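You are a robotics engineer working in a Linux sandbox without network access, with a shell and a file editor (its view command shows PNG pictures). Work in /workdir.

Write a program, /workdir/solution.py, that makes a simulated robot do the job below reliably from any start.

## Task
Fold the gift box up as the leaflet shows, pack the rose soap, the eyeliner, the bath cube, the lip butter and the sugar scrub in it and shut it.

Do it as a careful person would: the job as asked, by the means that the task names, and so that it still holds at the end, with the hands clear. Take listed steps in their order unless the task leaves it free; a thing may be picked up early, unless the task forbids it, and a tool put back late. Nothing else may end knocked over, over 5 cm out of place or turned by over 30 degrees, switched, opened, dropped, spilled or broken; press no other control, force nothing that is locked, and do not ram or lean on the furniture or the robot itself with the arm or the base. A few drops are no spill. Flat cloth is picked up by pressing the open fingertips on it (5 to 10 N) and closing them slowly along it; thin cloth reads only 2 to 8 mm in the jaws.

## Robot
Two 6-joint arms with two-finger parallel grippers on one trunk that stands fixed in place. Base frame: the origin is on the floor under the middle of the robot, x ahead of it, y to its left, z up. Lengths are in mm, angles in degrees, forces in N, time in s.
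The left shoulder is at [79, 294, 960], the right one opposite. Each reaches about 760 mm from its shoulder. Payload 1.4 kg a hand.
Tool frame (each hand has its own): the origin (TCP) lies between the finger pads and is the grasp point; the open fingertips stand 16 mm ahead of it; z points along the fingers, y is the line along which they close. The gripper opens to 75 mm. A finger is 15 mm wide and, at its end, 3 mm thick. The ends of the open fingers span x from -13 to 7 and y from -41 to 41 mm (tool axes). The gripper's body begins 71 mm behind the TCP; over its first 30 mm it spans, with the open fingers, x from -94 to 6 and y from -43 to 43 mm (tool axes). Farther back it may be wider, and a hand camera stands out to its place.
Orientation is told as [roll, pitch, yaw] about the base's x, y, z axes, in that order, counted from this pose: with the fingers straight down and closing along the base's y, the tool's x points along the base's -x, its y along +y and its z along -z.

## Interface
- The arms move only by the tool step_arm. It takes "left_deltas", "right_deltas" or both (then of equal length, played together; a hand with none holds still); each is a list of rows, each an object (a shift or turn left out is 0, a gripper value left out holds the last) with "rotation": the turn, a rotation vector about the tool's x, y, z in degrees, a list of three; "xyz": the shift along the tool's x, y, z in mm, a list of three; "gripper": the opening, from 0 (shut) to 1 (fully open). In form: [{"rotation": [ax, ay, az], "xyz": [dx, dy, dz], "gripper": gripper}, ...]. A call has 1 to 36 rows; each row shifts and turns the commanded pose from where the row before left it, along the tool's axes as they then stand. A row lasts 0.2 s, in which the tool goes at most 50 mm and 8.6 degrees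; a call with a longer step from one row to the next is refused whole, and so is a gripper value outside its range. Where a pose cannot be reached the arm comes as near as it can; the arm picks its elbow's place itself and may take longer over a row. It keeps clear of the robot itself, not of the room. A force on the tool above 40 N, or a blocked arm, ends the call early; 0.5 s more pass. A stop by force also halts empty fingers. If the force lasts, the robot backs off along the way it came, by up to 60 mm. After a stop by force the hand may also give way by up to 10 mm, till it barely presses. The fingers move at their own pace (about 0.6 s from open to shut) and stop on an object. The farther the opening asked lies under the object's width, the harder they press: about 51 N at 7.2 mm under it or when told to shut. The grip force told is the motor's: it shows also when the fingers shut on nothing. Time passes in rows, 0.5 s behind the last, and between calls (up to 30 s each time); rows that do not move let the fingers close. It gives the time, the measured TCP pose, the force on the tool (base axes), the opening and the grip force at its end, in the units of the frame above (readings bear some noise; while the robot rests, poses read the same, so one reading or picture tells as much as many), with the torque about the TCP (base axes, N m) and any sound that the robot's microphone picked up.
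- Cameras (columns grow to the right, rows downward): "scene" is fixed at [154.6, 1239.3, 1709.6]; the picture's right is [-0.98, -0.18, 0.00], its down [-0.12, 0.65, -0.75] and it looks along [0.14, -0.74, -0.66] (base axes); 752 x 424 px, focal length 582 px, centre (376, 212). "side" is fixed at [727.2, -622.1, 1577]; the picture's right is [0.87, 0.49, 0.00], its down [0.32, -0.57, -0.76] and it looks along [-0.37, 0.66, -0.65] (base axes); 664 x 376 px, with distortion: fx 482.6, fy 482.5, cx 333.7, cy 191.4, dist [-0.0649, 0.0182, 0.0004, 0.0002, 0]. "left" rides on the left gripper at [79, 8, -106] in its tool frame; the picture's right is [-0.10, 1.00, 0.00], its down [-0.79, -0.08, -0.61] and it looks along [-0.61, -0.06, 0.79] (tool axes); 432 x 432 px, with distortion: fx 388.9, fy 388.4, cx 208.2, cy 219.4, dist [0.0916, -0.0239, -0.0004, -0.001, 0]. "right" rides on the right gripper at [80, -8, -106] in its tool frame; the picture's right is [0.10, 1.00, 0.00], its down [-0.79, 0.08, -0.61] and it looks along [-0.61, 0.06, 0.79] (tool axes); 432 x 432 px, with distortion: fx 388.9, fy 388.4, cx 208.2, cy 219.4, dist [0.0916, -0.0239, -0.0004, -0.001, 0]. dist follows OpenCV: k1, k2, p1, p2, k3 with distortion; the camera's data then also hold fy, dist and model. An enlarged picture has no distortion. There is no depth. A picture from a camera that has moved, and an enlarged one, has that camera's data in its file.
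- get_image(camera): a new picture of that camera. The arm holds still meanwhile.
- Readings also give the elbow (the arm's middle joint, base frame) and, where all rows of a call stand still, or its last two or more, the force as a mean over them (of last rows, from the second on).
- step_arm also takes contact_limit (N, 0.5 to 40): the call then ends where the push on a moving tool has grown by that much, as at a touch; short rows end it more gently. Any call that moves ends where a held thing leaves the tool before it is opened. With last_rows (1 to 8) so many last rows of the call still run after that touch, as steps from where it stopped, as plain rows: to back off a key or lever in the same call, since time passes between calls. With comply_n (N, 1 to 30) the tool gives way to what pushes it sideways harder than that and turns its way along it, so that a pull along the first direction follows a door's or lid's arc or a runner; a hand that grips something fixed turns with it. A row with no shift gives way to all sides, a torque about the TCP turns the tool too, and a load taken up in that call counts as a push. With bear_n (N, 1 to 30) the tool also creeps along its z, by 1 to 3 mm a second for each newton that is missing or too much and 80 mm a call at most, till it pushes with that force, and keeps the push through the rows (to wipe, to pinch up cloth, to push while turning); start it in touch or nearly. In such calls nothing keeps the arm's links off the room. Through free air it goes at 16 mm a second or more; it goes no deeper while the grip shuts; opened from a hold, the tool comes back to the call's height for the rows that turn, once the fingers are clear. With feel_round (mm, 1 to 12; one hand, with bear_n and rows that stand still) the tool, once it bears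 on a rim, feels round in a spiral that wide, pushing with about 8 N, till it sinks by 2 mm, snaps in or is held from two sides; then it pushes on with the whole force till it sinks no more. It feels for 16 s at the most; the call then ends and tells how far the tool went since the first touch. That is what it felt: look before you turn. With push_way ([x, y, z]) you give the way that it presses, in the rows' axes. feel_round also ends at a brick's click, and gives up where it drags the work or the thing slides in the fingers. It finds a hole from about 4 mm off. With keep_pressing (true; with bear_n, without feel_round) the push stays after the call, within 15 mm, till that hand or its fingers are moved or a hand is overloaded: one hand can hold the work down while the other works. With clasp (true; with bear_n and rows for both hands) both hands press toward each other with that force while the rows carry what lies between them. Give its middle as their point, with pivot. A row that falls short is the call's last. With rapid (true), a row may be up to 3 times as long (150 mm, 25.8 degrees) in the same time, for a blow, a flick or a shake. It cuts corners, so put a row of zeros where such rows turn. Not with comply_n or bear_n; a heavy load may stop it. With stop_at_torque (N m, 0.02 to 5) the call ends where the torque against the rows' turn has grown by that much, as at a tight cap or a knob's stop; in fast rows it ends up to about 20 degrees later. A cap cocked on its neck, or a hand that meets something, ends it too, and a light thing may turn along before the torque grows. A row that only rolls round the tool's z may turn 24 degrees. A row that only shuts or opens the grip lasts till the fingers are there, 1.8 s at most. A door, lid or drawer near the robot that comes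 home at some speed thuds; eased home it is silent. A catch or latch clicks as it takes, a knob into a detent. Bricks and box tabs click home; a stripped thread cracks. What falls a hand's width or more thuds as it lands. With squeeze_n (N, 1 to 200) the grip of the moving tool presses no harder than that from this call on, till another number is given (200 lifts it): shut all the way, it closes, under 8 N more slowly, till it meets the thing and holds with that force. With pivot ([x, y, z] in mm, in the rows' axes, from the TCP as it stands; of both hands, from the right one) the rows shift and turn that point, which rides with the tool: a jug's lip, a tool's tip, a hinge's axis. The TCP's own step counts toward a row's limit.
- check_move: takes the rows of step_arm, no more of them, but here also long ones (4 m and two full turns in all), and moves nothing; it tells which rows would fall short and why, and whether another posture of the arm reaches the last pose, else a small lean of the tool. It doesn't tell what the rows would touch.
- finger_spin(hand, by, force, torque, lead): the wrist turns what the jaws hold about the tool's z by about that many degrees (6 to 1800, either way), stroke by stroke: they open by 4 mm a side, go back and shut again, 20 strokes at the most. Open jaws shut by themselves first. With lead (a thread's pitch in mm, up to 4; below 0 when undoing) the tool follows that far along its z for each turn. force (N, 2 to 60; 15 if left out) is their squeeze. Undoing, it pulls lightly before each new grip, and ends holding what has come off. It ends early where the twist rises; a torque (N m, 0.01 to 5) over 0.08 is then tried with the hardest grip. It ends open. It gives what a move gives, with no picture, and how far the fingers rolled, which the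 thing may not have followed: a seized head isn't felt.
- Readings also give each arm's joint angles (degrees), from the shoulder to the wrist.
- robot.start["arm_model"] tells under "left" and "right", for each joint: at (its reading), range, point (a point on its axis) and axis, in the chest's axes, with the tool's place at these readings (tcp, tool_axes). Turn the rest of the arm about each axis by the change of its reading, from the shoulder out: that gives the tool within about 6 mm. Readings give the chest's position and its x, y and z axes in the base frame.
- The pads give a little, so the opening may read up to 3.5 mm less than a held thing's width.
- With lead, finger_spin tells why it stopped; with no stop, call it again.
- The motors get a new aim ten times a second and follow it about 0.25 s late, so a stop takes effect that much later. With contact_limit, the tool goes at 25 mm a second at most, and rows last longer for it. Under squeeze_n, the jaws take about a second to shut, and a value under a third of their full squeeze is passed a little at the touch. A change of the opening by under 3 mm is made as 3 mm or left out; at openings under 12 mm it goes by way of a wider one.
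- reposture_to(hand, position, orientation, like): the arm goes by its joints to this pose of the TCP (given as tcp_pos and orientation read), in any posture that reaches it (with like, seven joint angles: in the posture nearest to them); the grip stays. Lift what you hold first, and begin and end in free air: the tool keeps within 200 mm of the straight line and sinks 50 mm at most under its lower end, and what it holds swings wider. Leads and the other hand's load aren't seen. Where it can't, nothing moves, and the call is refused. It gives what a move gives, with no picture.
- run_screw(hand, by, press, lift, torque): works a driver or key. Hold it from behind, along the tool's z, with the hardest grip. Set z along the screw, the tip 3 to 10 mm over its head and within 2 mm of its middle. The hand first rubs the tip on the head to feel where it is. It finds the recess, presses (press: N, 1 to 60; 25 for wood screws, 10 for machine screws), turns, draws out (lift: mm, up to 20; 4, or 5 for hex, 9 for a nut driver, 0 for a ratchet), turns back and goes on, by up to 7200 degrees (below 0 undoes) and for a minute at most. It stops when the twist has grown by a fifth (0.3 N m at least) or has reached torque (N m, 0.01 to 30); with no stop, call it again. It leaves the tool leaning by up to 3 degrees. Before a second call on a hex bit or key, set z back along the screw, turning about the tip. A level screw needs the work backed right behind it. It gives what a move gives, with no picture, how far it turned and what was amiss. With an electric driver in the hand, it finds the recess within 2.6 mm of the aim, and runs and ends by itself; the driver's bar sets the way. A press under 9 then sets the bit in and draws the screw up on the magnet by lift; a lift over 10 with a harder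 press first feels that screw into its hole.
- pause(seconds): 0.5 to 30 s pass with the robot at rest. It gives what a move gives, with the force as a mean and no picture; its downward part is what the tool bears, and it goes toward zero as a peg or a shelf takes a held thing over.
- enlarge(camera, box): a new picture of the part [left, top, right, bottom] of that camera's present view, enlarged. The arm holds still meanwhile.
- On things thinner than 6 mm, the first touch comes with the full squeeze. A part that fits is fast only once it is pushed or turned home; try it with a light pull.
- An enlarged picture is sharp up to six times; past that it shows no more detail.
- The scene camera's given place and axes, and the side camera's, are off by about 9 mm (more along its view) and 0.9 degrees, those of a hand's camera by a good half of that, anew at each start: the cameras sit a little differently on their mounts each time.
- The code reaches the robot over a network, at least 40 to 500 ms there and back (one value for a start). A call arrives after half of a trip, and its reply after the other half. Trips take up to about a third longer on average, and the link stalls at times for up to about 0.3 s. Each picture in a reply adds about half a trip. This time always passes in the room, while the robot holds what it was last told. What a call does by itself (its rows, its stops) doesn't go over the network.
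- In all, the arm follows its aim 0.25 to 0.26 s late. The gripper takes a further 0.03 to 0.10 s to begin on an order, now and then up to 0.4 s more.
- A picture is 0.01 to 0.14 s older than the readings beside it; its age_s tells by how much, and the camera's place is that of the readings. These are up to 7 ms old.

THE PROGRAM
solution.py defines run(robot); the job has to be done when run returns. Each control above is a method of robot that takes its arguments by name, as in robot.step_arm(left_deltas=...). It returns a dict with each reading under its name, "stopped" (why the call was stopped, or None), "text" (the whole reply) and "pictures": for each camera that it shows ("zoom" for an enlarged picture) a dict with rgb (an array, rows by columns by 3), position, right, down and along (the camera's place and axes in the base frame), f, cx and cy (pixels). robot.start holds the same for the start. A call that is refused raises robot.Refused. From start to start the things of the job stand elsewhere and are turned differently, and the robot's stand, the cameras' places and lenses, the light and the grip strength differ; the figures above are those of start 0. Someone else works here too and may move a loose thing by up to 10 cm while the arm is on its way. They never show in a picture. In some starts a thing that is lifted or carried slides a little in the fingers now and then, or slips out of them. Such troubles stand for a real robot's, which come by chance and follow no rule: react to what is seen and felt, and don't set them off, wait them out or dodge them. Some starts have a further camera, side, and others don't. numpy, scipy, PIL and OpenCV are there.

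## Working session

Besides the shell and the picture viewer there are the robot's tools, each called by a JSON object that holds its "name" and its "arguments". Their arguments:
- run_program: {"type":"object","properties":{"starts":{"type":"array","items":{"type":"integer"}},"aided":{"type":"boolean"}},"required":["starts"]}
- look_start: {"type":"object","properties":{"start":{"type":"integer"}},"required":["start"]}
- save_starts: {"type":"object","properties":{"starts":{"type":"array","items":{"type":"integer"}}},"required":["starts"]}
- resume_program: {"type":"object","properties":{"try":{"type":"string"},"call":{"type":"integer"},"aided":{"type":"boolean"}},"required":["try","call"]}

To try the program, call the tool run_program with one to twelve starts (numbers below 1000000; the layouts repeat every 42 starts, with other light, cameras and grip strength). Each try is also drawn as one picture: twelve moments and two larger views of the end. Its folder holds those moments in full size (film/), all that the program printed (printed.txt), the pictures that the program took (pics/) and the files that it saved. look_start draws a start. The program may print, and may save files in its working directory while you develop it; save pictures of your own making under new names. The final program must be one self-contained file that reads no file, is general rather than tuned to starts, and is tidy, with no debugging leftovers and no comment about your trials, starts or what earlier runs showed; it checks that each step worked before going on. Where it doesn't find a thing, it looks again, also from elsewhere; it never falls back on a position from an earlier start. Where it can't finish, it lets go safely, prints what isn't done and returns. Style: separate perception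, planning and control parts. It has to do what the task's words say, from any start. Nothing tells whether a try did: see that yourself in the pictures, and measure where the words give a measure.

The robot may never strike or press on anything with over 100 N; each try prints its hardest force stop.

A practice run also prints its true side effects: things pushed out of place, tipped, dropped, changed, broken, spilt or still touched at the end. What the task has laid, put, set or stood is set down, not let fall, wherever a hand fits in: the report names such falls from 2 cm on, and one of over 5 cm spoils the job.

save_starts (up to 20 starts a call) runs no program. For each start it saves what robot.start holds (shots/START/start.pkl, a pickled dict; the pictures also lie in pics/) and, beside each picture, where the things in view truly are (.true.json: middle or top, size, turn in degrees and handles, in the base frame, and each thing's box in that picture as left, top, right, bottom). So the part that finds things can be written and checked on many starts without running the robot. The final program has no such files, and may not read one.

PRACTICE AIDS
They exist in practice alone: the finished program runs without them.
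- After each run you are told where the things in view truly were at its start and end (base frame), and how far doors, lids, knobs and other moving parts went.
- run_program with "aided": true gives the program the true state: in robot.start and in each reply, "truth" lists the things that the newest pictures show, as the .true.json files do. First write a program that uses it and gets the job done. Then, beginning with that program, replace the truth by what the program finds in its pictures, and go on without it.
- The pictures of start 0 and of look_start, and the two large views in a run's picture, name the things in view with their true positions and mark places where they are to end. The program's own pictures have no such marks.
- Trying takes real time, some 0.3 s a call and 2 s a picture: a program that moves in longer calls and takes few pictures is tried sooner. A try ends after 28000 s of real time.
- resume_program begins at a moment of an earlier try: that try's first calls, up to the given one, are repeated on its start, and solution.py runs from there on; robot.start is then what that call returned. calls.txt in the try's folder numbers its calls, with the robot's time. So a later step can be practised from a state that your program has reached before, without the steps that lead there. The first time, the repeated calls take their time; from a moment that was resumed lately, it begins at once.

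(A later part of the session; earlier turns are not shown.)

View /workdir/tmp/e_packed.png

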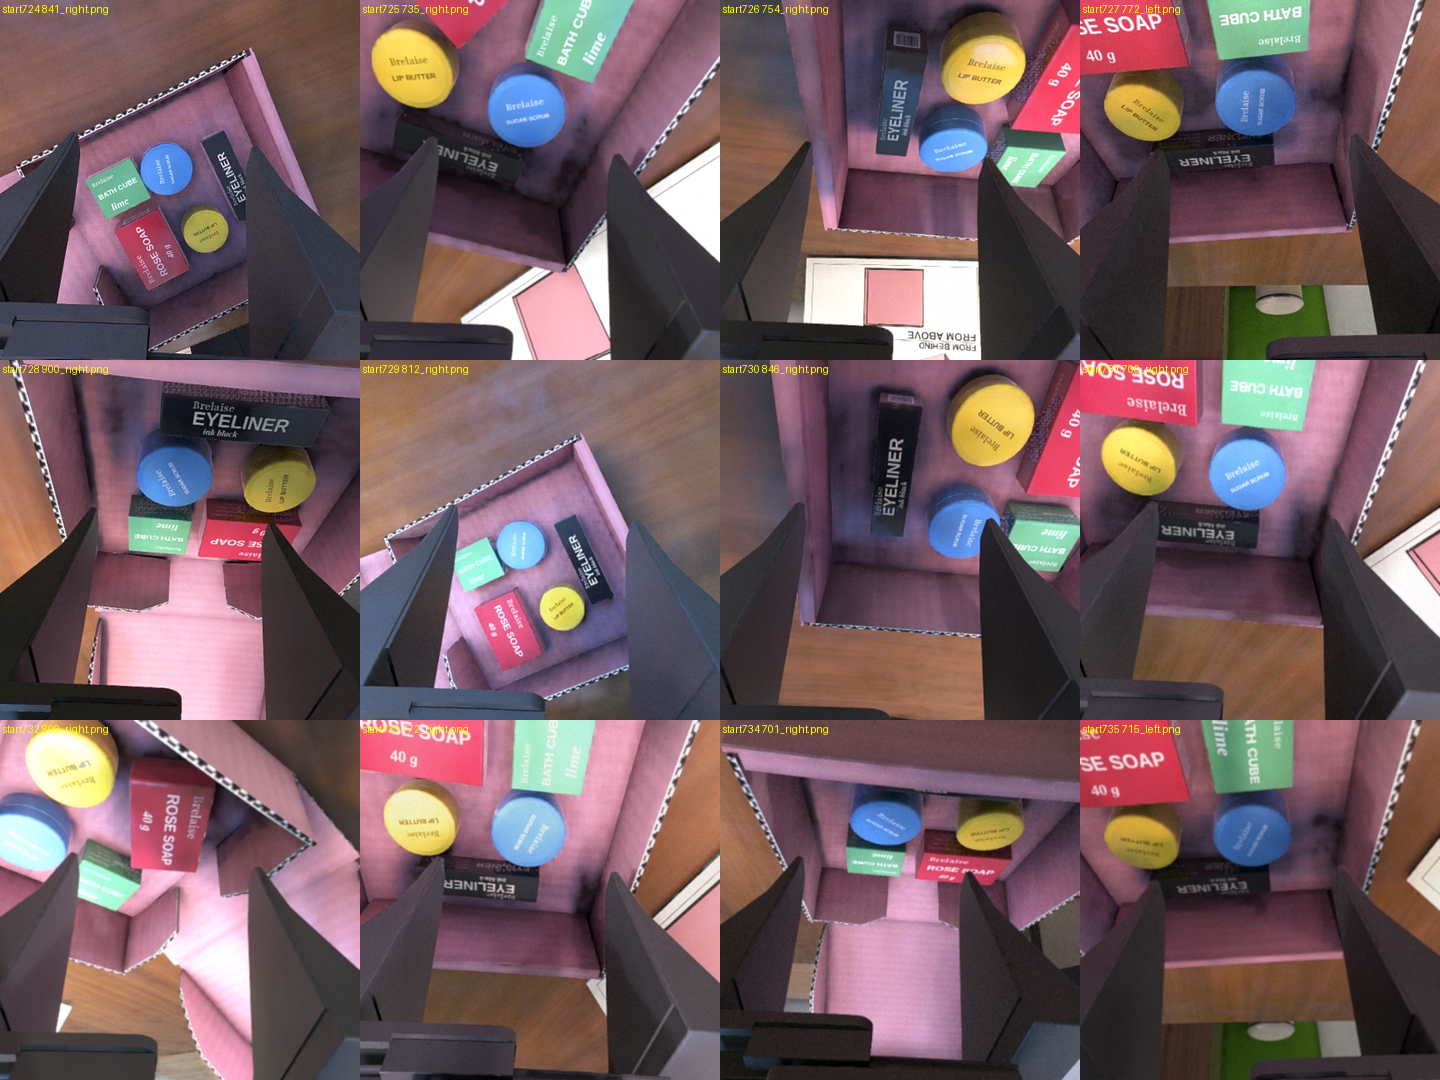

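View /workdir/tmp/e_shut.png

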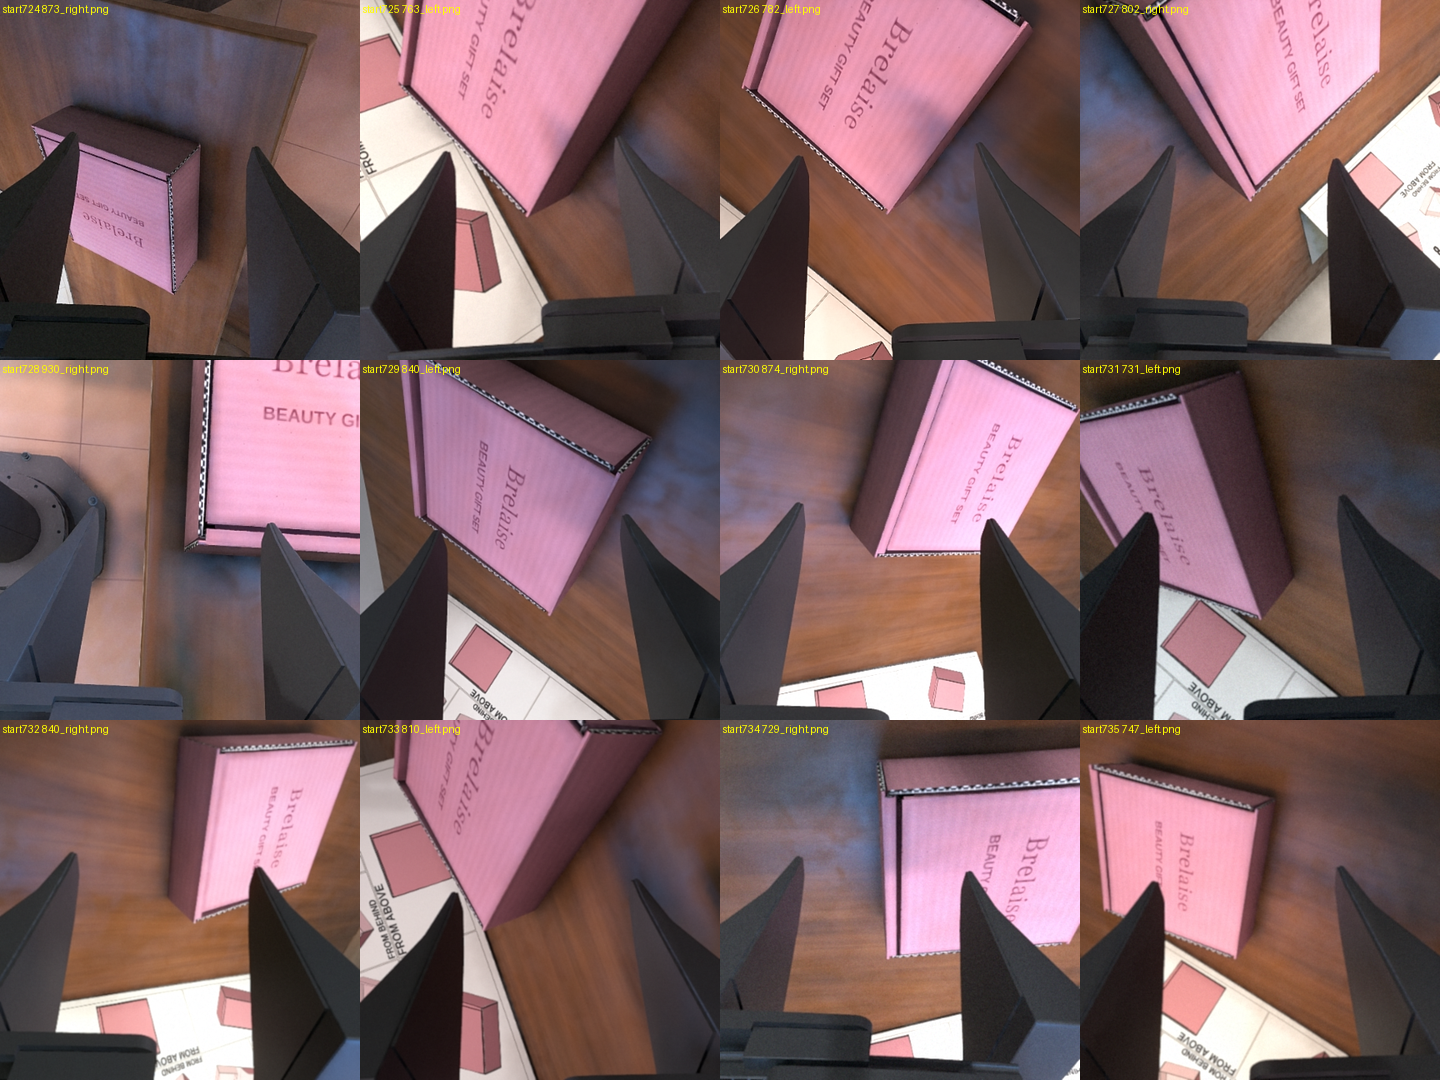

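View /workdir/tmp/e_zoom.png

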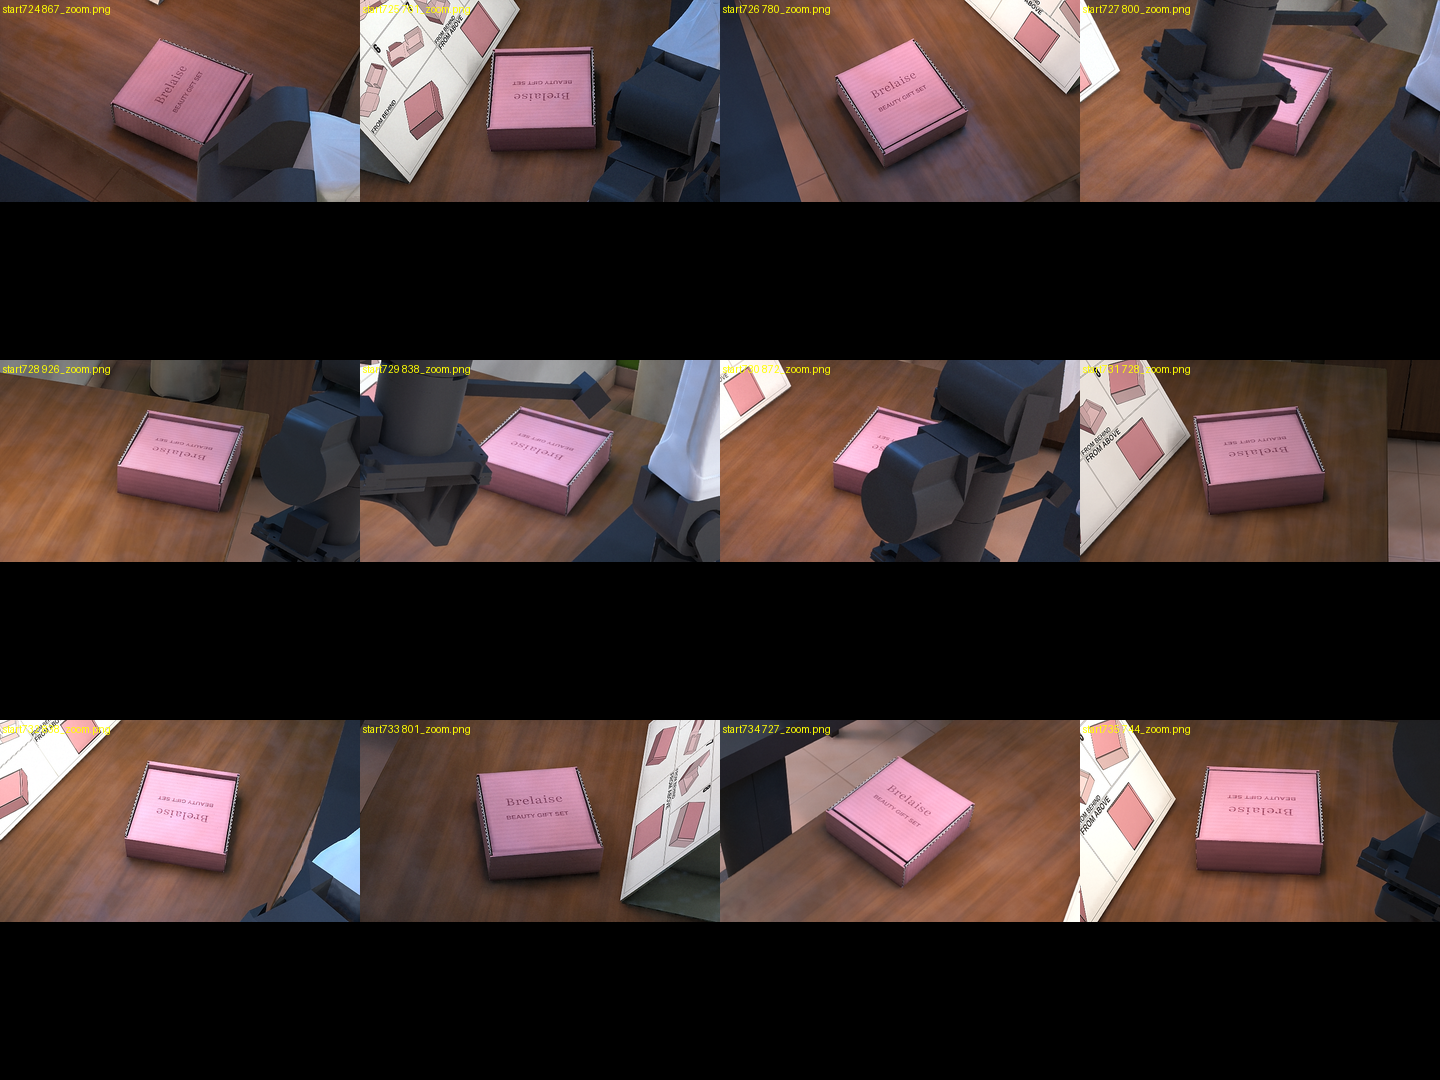

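```bash
cd /workdir && ls runs/069_start731 && head -c 900 runs/069_start731/calls.txt; echo; for d in runs/069_*; do echo $d $(grep -c . $d/calls.txt) $(cat $d/printed.txt); done; grep -n -i "stop\|thud\|left the\|refus" runs/069_*/calls.txt | grep -v -i "contact\|touch" | cut -c1-260 | head -30
```

```text
calls.txt
film
film.png
pics
printed.txt
solution.py
1 0.1 s get_image
2 0.3 s get_image
3 0.6 s get_image
4 0.8 s get_image
5 6.6 s step_arm
6 6.7 s get_image
7 13.5 s step_arm
8 13.6 s get_image
9 16.3 s step_arm
10 16.4 s get_image
11 20.3 s step_arm
12 20.4 s get_image
13 22.6 s step_arm
14 22.7 s get_image
15 29.3 s step_arm
16 29.4 s get_image
17 35.0 s step_arm
18 38.0 s step_arm
19 38.1 s get_image
20 44.1 s step_arm
21 44.2 s get_image
22 47.2 s step_arm
23 47.3 s get_image
24 49.8 s step_arm
25 49.9 s get_image
26 54.7 s step_arm
27 54.8 s get_image
28 57.4 s step_arm
29 57.5 s get_image
30 64.5 s step_arm
31 64.5 s enlarge
32 64.8 s get_image
33 65.5 s get_image
34 68.9 s step_arm
35 69.0 s get_image
36 69.3 s get_image
37 71.4 s step_arm
38 71.5 s get_image
39 71.8 s get_image
40 73.4 s step_arm
41 73.5 s get_image
42 73.7 s get_image
43 79.1 s step_arm
44 79.2 s get_image
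45 79.4 s get_image
46 82.1 s step_arm
47 82.3 s get_im
runs/069_start724 812 The box is folded, packed and shut.
runs/069_start725 706 The box is folded, packed and shut.
runs/069_start726 727 The box is folded, packed and shut.
runs/069_start727 747 The box is folded, packed and shut.
runs/069_start728 872 The box is folded, packed and shut.
runs/069_start729 784 The box is folded, packed and shut.
runs/069_start730 817 The box is folded, packed and shut.
runs/069_start731 677 The box is folded, packed and shut.
runs/069_start732 784 The box is folded, packed and shut.
runs/069_start733 754 The box is folded, packed and shut.
runs/069_start734 676 The box is folded, packed and shut.
runs/069_start735 694 The box is folded, packed and shut.
```

```bash
cd /workdir; cat src/k_hands.py
```

```text
# ======================================================================================
# Control: arms and cameras
# ======================================================================================

class Trouble(Exception):
    """A step could not be done."""


class Hands:
    """Drives the arms to true poses, and takes pictures."""

    def __init__(self, robot, belief):
        self.robot, self.belief, self.reading = robot, belief, dict(robot.start)
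        self.aims = self.postures()
        self.trims = {side: np.zeros(6) for side in SIGN}
        self.jaws = {side: self.width(side) for side in SIGN}
        self.progress, self.clicks = 0, 0
        self.samples = {name: self._view(name, picture) for name, picture in robot.start["pictures"].items()}

    def posture(self, side):
        return np.delete(np.array(self.reading[side + "_joint angles"], float), 2)

    def postures(self):
        return {side: self.posture(side) for side in SIGN}

    def width(self, side):
        return self.reading[side + "_width"]

    def strain(self, side):
        """The torques with which the joints press on something."""
        return (self.aims[side] - self.trims[side] - self.posture(side)) / MOTOR_GIVE

    def pose(self, side):
        return self.belief.model(side).pose(self.posture(side) - GEAR_GIVE * self.strain(side))

    def step(self, side):
        return Step(self.pose(side), self.jaws[side])

    def picture(self, name, box=None):
        reply = self._call("enlarge", camera=name, box=box) if box else self._call("get_image", camera=name)
        return self._view(name, reply["pictures"]["zoom" if box else name])

    def wait(self, seconds):
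        for done in range(0, seconds, 30):
            self._call("pause", seconds=min(seconds - done, 30))

    def travel(self, side, path, opening):
        """Go through free air by way of some postures; tells whether the arm got there."""
        self.trims[side] = np.zeros(6)
        last = path[-1] + ((path[-2] if len(path) > 1 else self.aims[side]) - path[-1]) * 0.03
        if not self._play({side: [(posture, opening) for posture in path[:-1] + [last, path[-1]]]}):
            return False
        self.anchor(side)
        return True

    def anchor(self, side):
        """After a stop the robot may aim elsewhere than it is thought to; a free hand shows where."""
        for _ in range(2):
            goal = self.aims[side]
            shift, angle = hand_pose(side, goal).gap(hand_pose(side, self.posture(side)))
            if shift > 6 or angle > 2:
                self.aims[side] = self.posture(side)
                self._play({side: [(goal, self.jaws[side])]})

    def follow(self, ways, **options):
        """Take one hand or both through steps, each in a row or more; tells whether they went all the way."""
        return self._play({side: [(self._aim(side, step), step.opening) for step in steps]
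                           for side, steps in ways.items()}, **options)

    def insist(self, ways, **options):
        """Like follow, but it goes on where the robot stops because the card has slid in the jaws."""
        idle = {side: [(self.aims[side], self.jaws[side])] for side in SIGN if side not in ways}
        trims, done = dict(self.trims), 0
        for attempt in range(12):
            if not (attempt and idle) or self._play(idle):
                self.trims = dict(trims)
                if self.follow({side: steps[min(done, len(steps) - 1):] for side, steps in ways.items()}, **options):
                    return True
                done += self.progress
            if "left the tool" not in str(self.reading["stopped"]):
                break
        self.progress = done
        return False

    def move(self, side, step, pace=30.0, **options):
        """Go straight to a step, by `pace` mm a row."""
        start = self.step(side)
        shift, angle = start.pose.gap(step.pose)
        return self.follow({side: start.line(step, int(max(shift / pace, angle / 7)) + 1)}, **options)

    def grip(self, side, opening, **options):
        """Work the jaws while the hand keeps its aim."""
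        return self._play({side: [(self.aims[side], opening)] * 3}, **options)

    def settle(self, side, step, tolerance=1.0):
        """Work off what the joints' friction leaves between a free hand and its goal."""
        model = self.belief.model(side)
        goal = model.posture(step.pose, exact=True)
        for _ in range(4):
            shift, angle = model.pose(self.posture(side)).gap(step.pose)
            if shift < tolerance and angle < 0.6 * tolerance:
                break
            trim = self.trims[side] + goal - self.posture(side)
            self.trims[side] = trim / max(np.abs(trim).max() / 3, 1)
            self.follow({side: [step]})

    def touch(self, side, step):
        """Come down till the hand's contact point lightly touches; tells how much higher than the step it does."""
        above = step.shifted(9 * UP)
        self.move(side, above)
        self.settle(side, above)
        depth = 0.5 + 5 / self.belief.model(side).stiffness(self.posture(side))
        way = above.line(step.shifted(-depth * UP), 4)
        for _ in range(4):
            self.follow({side: way})
            height = self.pose(side).at(step.contact)[2] - step.pose.at(step.contact)[2]
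            if self.reading[side + "_wrist_force"][2] > 4:
                break
            way = [way[-1].shifted(-2 * UP)]
        return height

    def _aim(self, side, step):
        model = self.belief.model(side)
        posture = model.posture(step.pose, exact=True)
        aim = posture + model.give(posture, step.force, step.contact) + self.trims[side]
        return np.clip(aim, JOINT_LOW, JOINT_HIGH)

    def _play(self, ways, **options):
        rows, ends = {side: [] for side in ways}, []
        aims, jaws = dict(self.aims), dict(self.jaws)
        for goals in zip(*ways.values()):
            goals = dict(zip(ways, goals))
            for count in itertools.count(1):
                parts = {side: self._rows(side, aims[side], goal[0], count) for side, goal in goals.items()}
                if all(np.linalg.norm(row["xyz"]) < 48 and np.linalg.norm(row["rotation"]) < 8.4
                       for part in parts.values() for row in part):
                    break
            for side, (aim, opening) in goals.items():
                if abs(opening - ways[side][-1][1]) < 3:
                    opening = ways[side][-1][1]
                if abs(opening - jaws[side]) >= 3 or (opening != jaws[side] and opening in (0, JAWS)):
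                    parts[side][0]["gripper"], jaws[side] = float(np.clip(opening / JAWS, 0, 1)), opening
                rows[side] += parts[side]
                aims[side] = aim
            ends.append(len(rows[side]))
        for first in range(0, ends[-1], 36):
            deltas = {side + "_deltas": rows[side][first:first + 36] for side in rows}
            reply = self._call("step_arm", **deltas, **options)
            if reply["stopped"] or "out of reach" in reply["text"]:
                for side in SIGN if reply["stopped"] else ways:
                    self.aims[side], self.trims[side] = self.posture(side), np.zeros(6)
                self.jaws.update({side: self.width(side) for side in ways})
                row = re.search(r"in row (\d+)", str(reply["stopped"]))
                self.progress = np.searchsorted(ends, first + int(row[1]) if row else ends[-1])
                return False
        self.aims, self.jaws = aims, jaws
        return True

    @staticmethod
    def _rows(side, start, goal, count):
        if np.array_equal(start, goal):
            return [{"xyz": [0.0] * 3, "rotation": [0.0] * 3} for _ in range(count)]
        poses = [hand_pose(side, posture).backed(TIP_AHEAD) for posture in np.linspace(start, goal, count + 1)]
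        return [{"xyz": ((b.point - a.point) @ a.axes).tolist(), "rotation": turn_vector(a.axes.T @ b.axes).tolist()}
                for a, b in zip(poses, poses[1:])]

    def _call(self, tool, **arguments):
        reply = getattr(self.robot, tool)(**arguments)
        self.reading.update(reply)
        self.clicks += "".join(re.findall(r"heard:.*", reply["text"])).count("click")
        return reply

    def _view(self, name, picture):
        return View(name, picture, self.postures(), {side: self.width(side) for side in SIGN})
```

View /workdir/runs/069_start731/film.png

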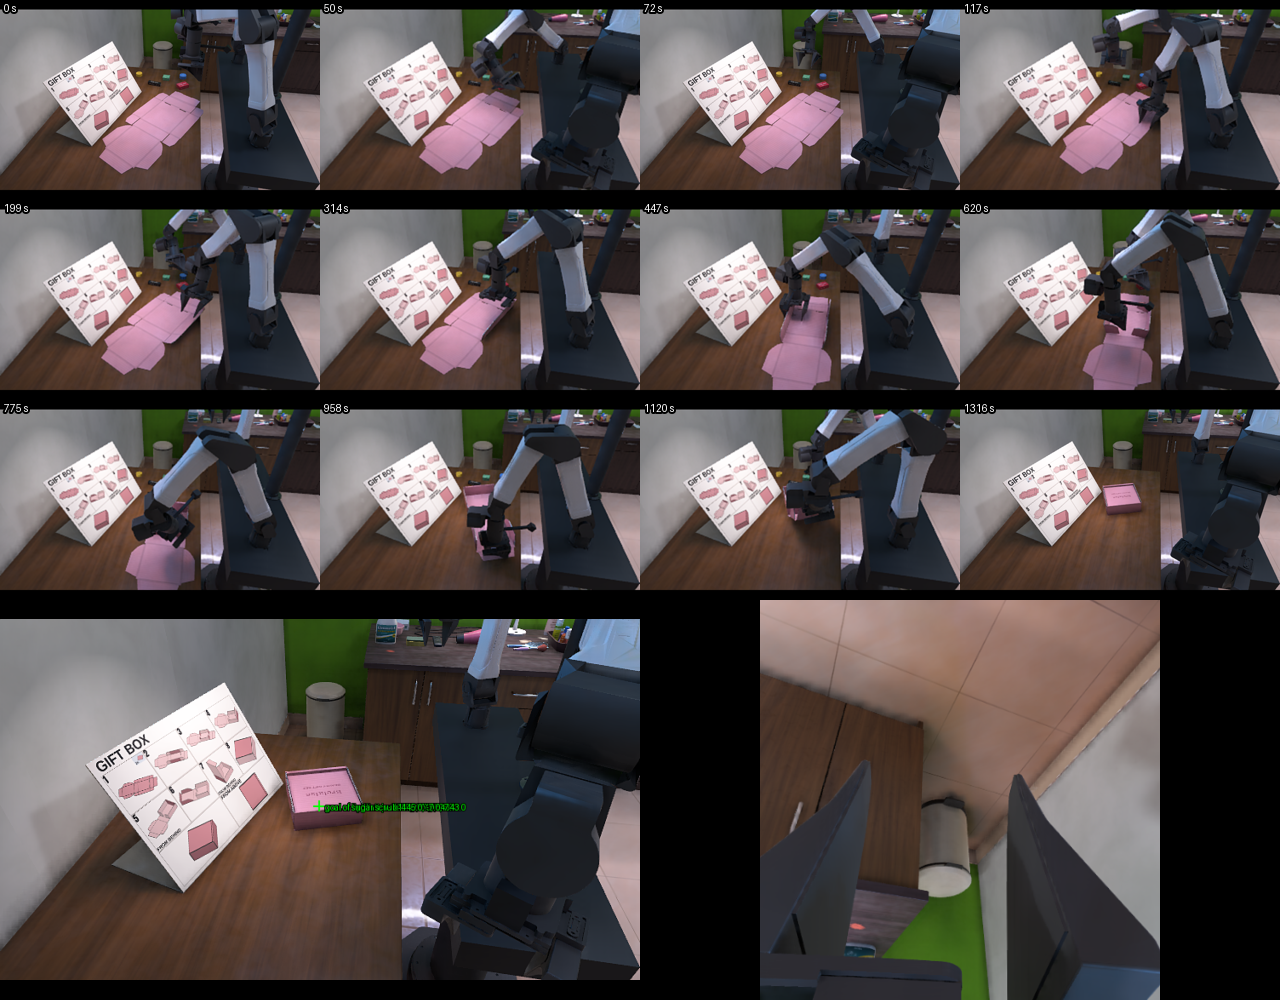

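```bash
cd /workdir && cat tmp/t139.py; grep -n "AWKWARD\|REMOTE" src/*.py; sed -n 150,471p src/j_lid.py
```

```text
exec(open('/workdir/tmp/dv.py').read())
M=[pickle.loads(m) for m in pickle.load(open('runs/063_start632/dev.pkl','rb'))['marks'].values()]
R=[m for m in M if m['tag']=='seat_front'][-1]; B=Belief(); B.mean=R['mean']; T=Table.__new__(Table); T.reaches=R['table']
gifts=all_gifts()
for g,x in zip(gifts,R['gifts']): vars(g).update(copy.deepcopy(x))
e=gifts[1]; print(e.place,R['job']['leaflet'],B.mean[BLOCKS['right']][:11])
W=World(B.box,R['job']['leaflet'],[e],{k:B.model(k) for k in SIGN},{k:PARKED for k in SIGN},{k:75 for k in SIGN},{k:0 for k in SIGN},T)
p0=e.place.copy()
if __name__=='__main__':
  for dx in (-12,-6,-3,0,5,10,15):
    e.place=p0+[dx,0,0]; G=grips(W,e,REMOTE); print(dx,len(grips(W,e,AWKWARD)),len(G),[(g.across,g.lean,g.skew,g.tilt) for _,g in G[:5]])
  e.place=p0
  for lean in (42,46,50,54,58):
    g=Grip('right',e,90,lean,32,0,True); st=g.around(9)
    print(lean,[(W.posture('right',s),'%.1f'%W.without(e).alone('right').room('right',[s],('base',))) for s in (st,st.shifted(UP*35))])
src/j_lid.py:175:AWKWARD = range(-45, 46, 9), (0, 10, -10, 20, -20, 32, -32), (0, 14, -14), (False,)
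src/j_lid.py:176:REMOTE = (36, 42, 46, -36, -42, -46), *AWKWARD[1:3], (True,)
src/j_lid.py:285:def plan_carry(world, gift, goals, level, kinds=(PLAIN, AWKWARD, REMOTE)):
src/j_lid.py:470:    rounds = zip(([PLAIN], [AWKWARD, REMOTE]), itertools.tee(errands))
def plan_back(world):
    return plan_pair(world, floor_holds(world.box), back_pushes(world.box, "left"))


def plan_lift(world):
    """The lid is lifted off the table where the back wall can then be raised, and the box be packed and shut."""
    box = world.box
    lifted, standing = (replace(world, box=swung(box, angle)) for angle in (20, 42))
    later = packing_cost(standing)
    for planner, state in ((plan_shut, standing), (plan_back, lifted)):
        if later == np.inf or (later := later + planner(state).cost) == np.inf:
            return Plan()
    plan = plan_pair(world, floor_holds(box), lid_lifts(box, "left"))
    return Plan(plan.cost + later, plan.moves)


# ======================================================================================
# Planning: the gifts
# ======================================================================================

BEDS = {"rose soap": (-28, 36), "eyeliner": (0, -48), "bath cube": (34, 36),
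        "lip butter": (-30, -11), "sugar scrub": (29, -10)}
LOW_CARRY, HIGH_CARRY = 30.0, 72.0
# Kinds of holds: their leans, skews and tilts, and whether they take the near end.
PLAIN = (0, 15, -15, 30, -30, 42, -45), (0,), (0,), (False,)
AWKWARD = range(-45, 46, 9), (0, 10, -10, 20, -20, 32, -32), (0, 14, -14), (False,)
REMOTE = (36, 42, 46, -36, -42, -46), *AWKWARD[1:3], (True,)


@dataclass(frozen=True, eq=False)
class Grip:
    """A hand's hold on a gift: the bearing of the jaws in the gift's axes, and the hand's lean and tilt.

    Jaws that come askew turn the gift as they close. A gift at the end of the arm's reach is taken by its `near_end`.
    """
    side: str
    gift: Gift
    across: float
    lean: float
    skew: float
    tilt: float
    near_end: bool

    @property
    def width(self):
        return self.gift.size[0 if self.across % 180 == 0 else 1]

    @property
    def offset(self):
        return self.near_end * (4 if self.gift.round else (sum(self.gift.size[:2]) - self.width) * 0.4)

    @property
    def place(self):
        return self.gift.place + [0, 0, self.skew]

    def step(self, place, level, opening=0.0):
        """Where the hand is when the gift lies at a place."""
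        across = heading(place[2] + self.across)
        height = 4 + 6 * cosd(self.lean) + 7 * abs(sind(self.lean)) + self.width / 2 * abs(sind(self.tilt))
        point = flat(place, level + height) + np.sign(self.lean) * self.offset * cross(UP, across)
        return Step(Pose.placing([0, 0, -6], point, hand_axes(across, self.tilt, self.lean)), opening)

    def around(self, gap):
        width = self.width if self.gift.round else (self.width + 20 * abs(sind(self.skew))) / cosd(self.skew)
        return self.step(self.place, self.gift.level, min(width + 2 * gap, JAWS))

    @property
    def lookout(self):
        """The step at which the open hand points at the gift from above the box's walls."""
        pose = self.around(0).pose
        return Step(pose.backed(-45 / pose.axes[2, 2]).shifted(UP * 12), JAWS)


def grips(world, gift, kind=PLAIN):
    """The holds of a kind that can be taken on a gift where it lies, each with its cost."""
    found = []
    bearings = range(0, 360, 30) if gift.round else (90, 270, 0, 180) if gift.size[0] < 62 else (90, 270)
    for side, *choice in itertools.product(SIGN, bearings, *kind):
        grip = Grip(side, gift, *choice)
        if abs(grip.skew) > (10 if gift.round else 72 - grip.width):
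            continue
        step = grip.around(9)
        room = world.without(gift).alone(side).room(side, [step, step.shifted(UP * 35), grip.lookout], ("base",))
        if room > 0:
            cost = 0.5 * (abs(grip.lean) + grip.width + grip.offset - min(room, 10))
            cost += abs(grip.skew) + 2 * abs(grip.tilt) + 0.03 * world.effort(side, world.posture(side, step))
            found.append((cost, grip))
    return sorted(found, key=lambda pair: pair[0])


def carry_way(world, grip, place, level):
    """Steps that take a gift low over the table, and over the wall of the box where they must, to a place; or None."""
    gift, box, radius = grip.gift, world.box, grip.gift.radius
    start, goal = np.r_[grip.place, gift.level], np.r_[place, level]
    middle = (start + goal)[:2] / 2
    for via in (middle, box.at(0, -160)[:2], middle - [80, 0], middle - [160, 60]):
        legs = np.linalg.norm([via - start[:2], goal[:2] - via], axis=1)
        count = int(max(legs.sum() / 18, abs(goal[2] - start[2]) / 7)) + 3
        way = np.linspace(start, goal, count)
        for axis, corners in enumerate(zip(start, via, goal)):
            way[:, axis] = np.interp(np.linspace(0, legs.sum(), count), (0, legs[0], legs.sum()), corners)
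        centres = np.c_[way[:, :2], np.full(count, TABLE_Z + LOW_CARRY + 10)]
        way[:, 3] = TABLE_Z + np.interp(box.distances(centres).min(0) - radius, (30, 75), (HIGH_CARRY, LOW_CARRY))
        centres[:, 2] = way[:, 3] + radius
        leaflet = beyond_leaflet(centres - UP * radius, world.leaflet)
        if min(leaflet.min() - 15, box.distances(centres).min() - 4) < radius:
            continue
        way = np.r_[np.linspace(start, way[0], 4)[1:-1], way, np.linspace(way[-1], goal, 5)[1:]]
        steps = [grip.step(point[:3], point[3], grip.width) for point in way]
        if world.room(grip.side, steps[::-2], ("base",)) > 0:
            return [replace(step, opening=0) for step in steps]
    return None


def best_carry(world, holds, goals, level):
    """The best of some holds and its way with the gift to one of some places (x, y, yaw, cost); or None."""
    options = []
    for cost, grip in holds:
        free = world.without(grip.gift).alone(grip.side)
        for *place, extra in goals:
            for turned in wrap(place[2] - grip.place[2]) + np.array([0, -360, 360]):
                if abs(turned) < 200:
                    goal = np.r_[place[:2], grip.place[2] + turned]
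                    options.append((cost + extra + 0.03 * abs(turned), grip, free, goal))
    best, best_cost = None, np.inf
    for cost, grip, free, place in sorted(options, key=lambda option: option[0])[::len(options) // 15000 + 1]:
        if cost - 12 >= best_cost:
            break
        released = grip.step(place, level, grip.width + 8)
        room = free.room(grip.side, [released, released.shifted(UP * HOVER)], ("base",))
        if room > 0 and cost - 2 * min(room, 6) < best_cost and (steps := carry_way(free, grip, place, level)):
            best, best_cost = (grip, place, steps), cost - 2 * min(room, 6)
    return best


def plan_carry(world, gift, goals, level, kinds=(PLAIN, AWKWARD, REMOTE)):
    """The hold on a gift, the place it goes to and the steps that take it there; or None."""
    return next(filter(None, (best_carry(world, grips(world, gift, kind), goals, level) for kind in kinds)), None)


def bed(gift, turned):
    """A gift's spot in the box and how far askew it lies. Askew it lies farther back, clear of the gift before it."""
    skew = 0 if gift.round else abs(wrap(turned, gift.period))
    return np.add(BEDS[gift.name], (0, min(skew, 30) / 4)), skew


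def beds(box, gift):
    """Places for a gift in the box, with their costs."""
    spots = {turned: bed(gift, turned) for turned in range(0, 360, 15)}
    return [(*box.at(*spot)[:2], box.place[2] + turned, 0.4 * skew)
            for turned, (spot, skew) in spots.items() if (gift.size[0] - gift.size[1]) * sind(skew) < 11]


def bedded(box, gift, tolerance):
    spot, _ = bed(gift, gift.place[2] - box.place[2])
    return gift.set_down and np.linalg.norm(box.local(gift.middle)[:2] - spot) < tolerance


def packing_cost(world):
    """How far the right hand has to lean for the farthest bed; more if gifts have to be passed to the left one."""
    gift = next(gift for gift in all_gifts() if BEDS[gift.name] == max(BEDS.values()))
    gift.found(np.array(beds(world.box, gift)[0][:3]) + [6, 6, 0], FLOOR_Z)
    holds = grips(world, gift, ((24, 33, 42, -24, -33, -42), (0, 30, -30), *PLAIN[2:]))
    return min((0.8 * (abs(grip.lean) - 24) + 50 * (grip.side == "left") for _, grip in holds), default=np.inf)


# ======================================================================================
# Planning: where to work
# ======================================================================================

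HOME = np.array([395.0, 135.0, 0.0])  # where both arms reach the box well
HANDY = np.array([420.0, -150.0])  # where the right arm can take any hold on a gift
MOVING_COST = 14.0


def slide(box, place):
    """The box on its way to a place."""
    count = int(max(np.linalg.norm((place - box.place)[:2]) / 14, abs(place[2] - box.place[2]) / 3)) + 2
    return [box.moved(between) for between in np.linspace(box.place, place, count)]


def pulls(boxes, side):
    """Ways to slide the box by a side wall that stands."""
    moves = []
    for name, v, lean, flip in itertools.product(SIDES, (0, 35, -35), (0, 15, -15, 30, -30), (1, -1)):
        if boxes[0][name] > 60:
            sign = PANELS[name].outward[0]
            slanted = [hand_axes(sign * box.axes[:, 0], box[name] - 90, lean, flip) for box in boxes]
            steps = [Step(Pose(box.on(name, sign * 104, v), axes), 0) for box, axes in zip(boxes, slanted)]
            steps[0] = replace(steps[0], opening=30)
            moves.append(Move(side, steps[0].shifted(UP * 55), steps, (name,),
                              0.05 * abs(v - 20) + 0.3 * abs(lean), boxes))
    return moves


def drags(boxes, side):
    """Ways to slide the flat blank with the open fingertips; it follows best if they bear on its middle."""
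    moves, lying = [], tuple(name for name in NAMES if boxes[0].corners([name])[:, 2].max() < FLOOR_Z + 2)
    for u, v, yaw, lean in itertools.product((0, -40, 40, -80), (60, 20, 110), range(0, 360, 30), (0, 15, -15, 30)):
        contact = np.array([7.0 * np.sign(lean), 0, 0])
        poses = [Pose.placing(contact, box.at(u, v, CARD), box.axes @ hand_axes(heading(yaw), 0, lean))
                 for box in boxes]
        pull = (poses[-1].point - poses[0].point) / max(np.linalg.norm(poses[-1].point - poses[0].point), 15)
        steps = [Step(pose, JAWS, 12 * (0.4 * pull - UP), contact) for pose in poses]
        moves.append(Move(side, Step(poses[0], JAWS).shifted(UP * HOVER), steps,
                          lying, 0.2 * np.hypot(u, v - 60) + 0.4 * abs(lean), boxes))
    return moves


def plan_slide(world, place):
    boxes = slide(world.box, place)
    return plan_one(world.alone("left"), pulls(boxes, "left") or drags(boxes, "left"))


def beyond_work(points, boxes, spheres=()):
    """Distance of sets of points to some states of the box, as seen from above, and to the spheres of arms at work."""
    listed = points.reshape(-1, 3)
    distances = [box.distances(listed * [1, 1, 0] + UP * (TABLE_Z + height)).min(0)
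                 for box in boxes for height in (2, 20)]
    for centres in spheres:
        low = centres[:, 2] - RADII < TABLE_Z + 70
        distances.append((spatial.distance.cdist(listed, centres[low]) - RADII[low]).min(1, initial=np.inf))
    return np.min(distances, 0).reshape(points.shape[:-1]).min(-1)


def in_the_way(gifts, boxes, spheres=()):
    return [gift for gift in gifts if gift.level == TABLE_Z and beyond_work(gift.top(gift.place), boxes, spheres) < 12]


def crowding_cost(world, fixed, boxes, plan):
    """The cost of the gifts that lie in the way of some work and for which no other place is free."""
    cost, spheres = 0, world.swept(plan.moves)
    for gift in in_the_way(world.without(*fixed).gifts, boxes, spheres):
        if places := aside_places(world, gift, boxes, spheres):
            world = replace(world, gifts=world.without(gift).gifts + [replace(gift, place=np.array(places[0][:3]))])
        else:
            cost += 60
    return cost


def best_place(world, planner, fixed):
    """The place for the box at which some work is best done, if it is worth moving for, and the plan for it there.

    Gifts other than the `fixed` ones count as a cost only, since they can be set aside.
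    """
    box, bare = world.box, replace(world, gifts=fixed)
    chosen, best_plan = None, planner(bare)
    best_cost, hoped = best_plan.cost + crowding_cost(world, fixed, [box], best_plan), 28.0
    usual = grid(HOME, (100, 180, 20), (20, 45, 10))
    places = np.r_[usual, grid(HOME + [10, -22, -5], (100, 180, 30), (20, 45, 10))]
    extras = (MOVING_COST + (0 if max(box[name] for name in SIDES) > 60 else 25)
              + np.linalg.norm((places - HOME) * [0.12, 0.06, 0.35], axis=1))
    extras[len(usual):] += 30
    gap = min(beyond_leaflet(box.carry(EDGE_PANEL, EDGE_POINT), world.leaflet).min() - 2, 15)
    for extra, place in sorted(zip(extras, places), key=lambda pair: pair[0]):
        if extra + 0.8 * min(best_plan.cost, hoped) >= best_cost:
            break
        boxes = [box.moved(between) for between in np.linspace(box.place, place, 6)[1:]]
        overhang = world.table.beyond(boxes[-1].corners(["base"])).max()
        if (overhang > 60 or in_the_way(fixed, boxes)
                or min(beyond_leaflet(b.carry(EDGE_PANEL, EDGE_POINT), world.leaflet).min() for b in boxes) < gap):
            continue
        extra += 6 * len(in_the_way(world.gifts, boxes)) + max(overhang - 30, 0)
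        plan, hoped = planner(replace(bare, box=boxes[-1])), hoped + 0.7
        if extra + plan.cost < best_cost:
            extra += crowding_cost(world, fixed, slide(box, place), plan)
        if extra + plan.cost < best_cost:
            nearby = max(planner(replace(bare, box=box.moved(place + shift * X))).cost for shift in (-6, 6))
            cost = extra + plan.cost + np.clip(nearby - plan.cost, 0, 15)
            if cost < best_cost and plan_slide(bare, place).moves:
                chosen, best_plan, best_cost = place, plan, cost
    return chosen, best_plan


def aside_places(world, gift, boxes, spheres):
    """Free places for a gift, with their costs: best is well clear of all later work, and easy to reach."""
    turning = gift.period / 3
    places = grid((440, -130, gift.place[2]), (240, 300, 0 if gift.round else turning), (20, 20, turning))
    reach = np.linalg.norm((places - SHOULDER["right"])[:, :2], axis=1)
    known = (world.table.beyond(places) < 12) & (reach < 650)
    places, reach = places[known], reach[known]
    tops = gift.top(places)
    gaps = np.min([other.distance(tops).min(1) for other in world.without(gift).gifts], 0)
    room = np.minimum(beyond_work(tops, boxes[::-3] + boxes[:1], spheres),
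                      beyond_leaflet(tops, world.leaflet).min(1) - 10)
    later = beyond_work(tops, [Box.blank(*HOME), Box.blank(*HOME - 60 * Y)])
    shortfalls = np.maximum([70 - later, 45 - gaps, 35 - room, reach - 520,
                             290 - places[:, 0], world.table.beyond(places) + 10], 0)
    costs = [0.3, 0.4, 0.6, 0.1, 0.3, 0.3] @ shortfalls + 0.03 * np.linalg.norm(places - gift.place, axis=1)
    free = [(*places[i], costs[i]) for i in np.argsort(costs) if room[i] > 19 and gaps[i] > 15]
    return free[:60] + free[60::len(free) // 100 + 1]


def next_aside(world, gifts, boxes, spheres):
    """One of some gifts that can be set aside, or else a neighbour that hems one in, and the places for it; or None."""
    neighbours = [other for other in world.without(*gifts).gifts for gift in gifts
                  if gift.distance(other.middle) < 110
                  and len(grips(world.without(other), gift)) > 2 * len(grips(world, gift))]
    for gift in gifts + neighbours:
        places = [place for place in aside_places(world, gift, boxes, spheres)
                  if np.linalg.norm(place[:2] - gift.place[:2]) > 15]
        if plan_carry(world, gift, places, TABLE_Z):
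            return gift, places, TABLE_Z
    return None


def halts(world, gift):
    """Places from which a gift can be taken to its bed; failing those, places where it is easier to reach."""
    places = aside_places(world, gift, [world.box], ())
    yield [place for place in places[::2] if plan_carry(
        world.without(gift), replace(gift, place=np.array(place[:3])), beds(world.box, gift), FLOOR_Z, [PLAIN])]
    distances = np.linalg.norm([place[:2] - HANDY for place in [gift.place] + places], axis=1)
    yield [(*place[:3], distance / 2) for place, distance in zip(places, distances[1:]) if distance < distances[0] - 30]


def next_to_pack(world, gifts):
    """Which gift to carry next, where, and at what level: to its bed, or to where it can be gripped for that."""
    outside = [gift for gift in gifts if gift.level == TABLE_Z]
    errands = itertools.chain(((gift, beds(world.box, gift), FLOOR_Z) for gift in gifts),
                              ((gift, places, TABLE_Z) for gift in outside for places in halts(world, gift)))
    rounds = zip(([PLAIN], [AWKWARD, REMOTE]), itertools.tee(errands))
    return next((errand for kinds, listed in rounds for errand in listed if plan_carry(world, *errand, kinds)), None)
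```

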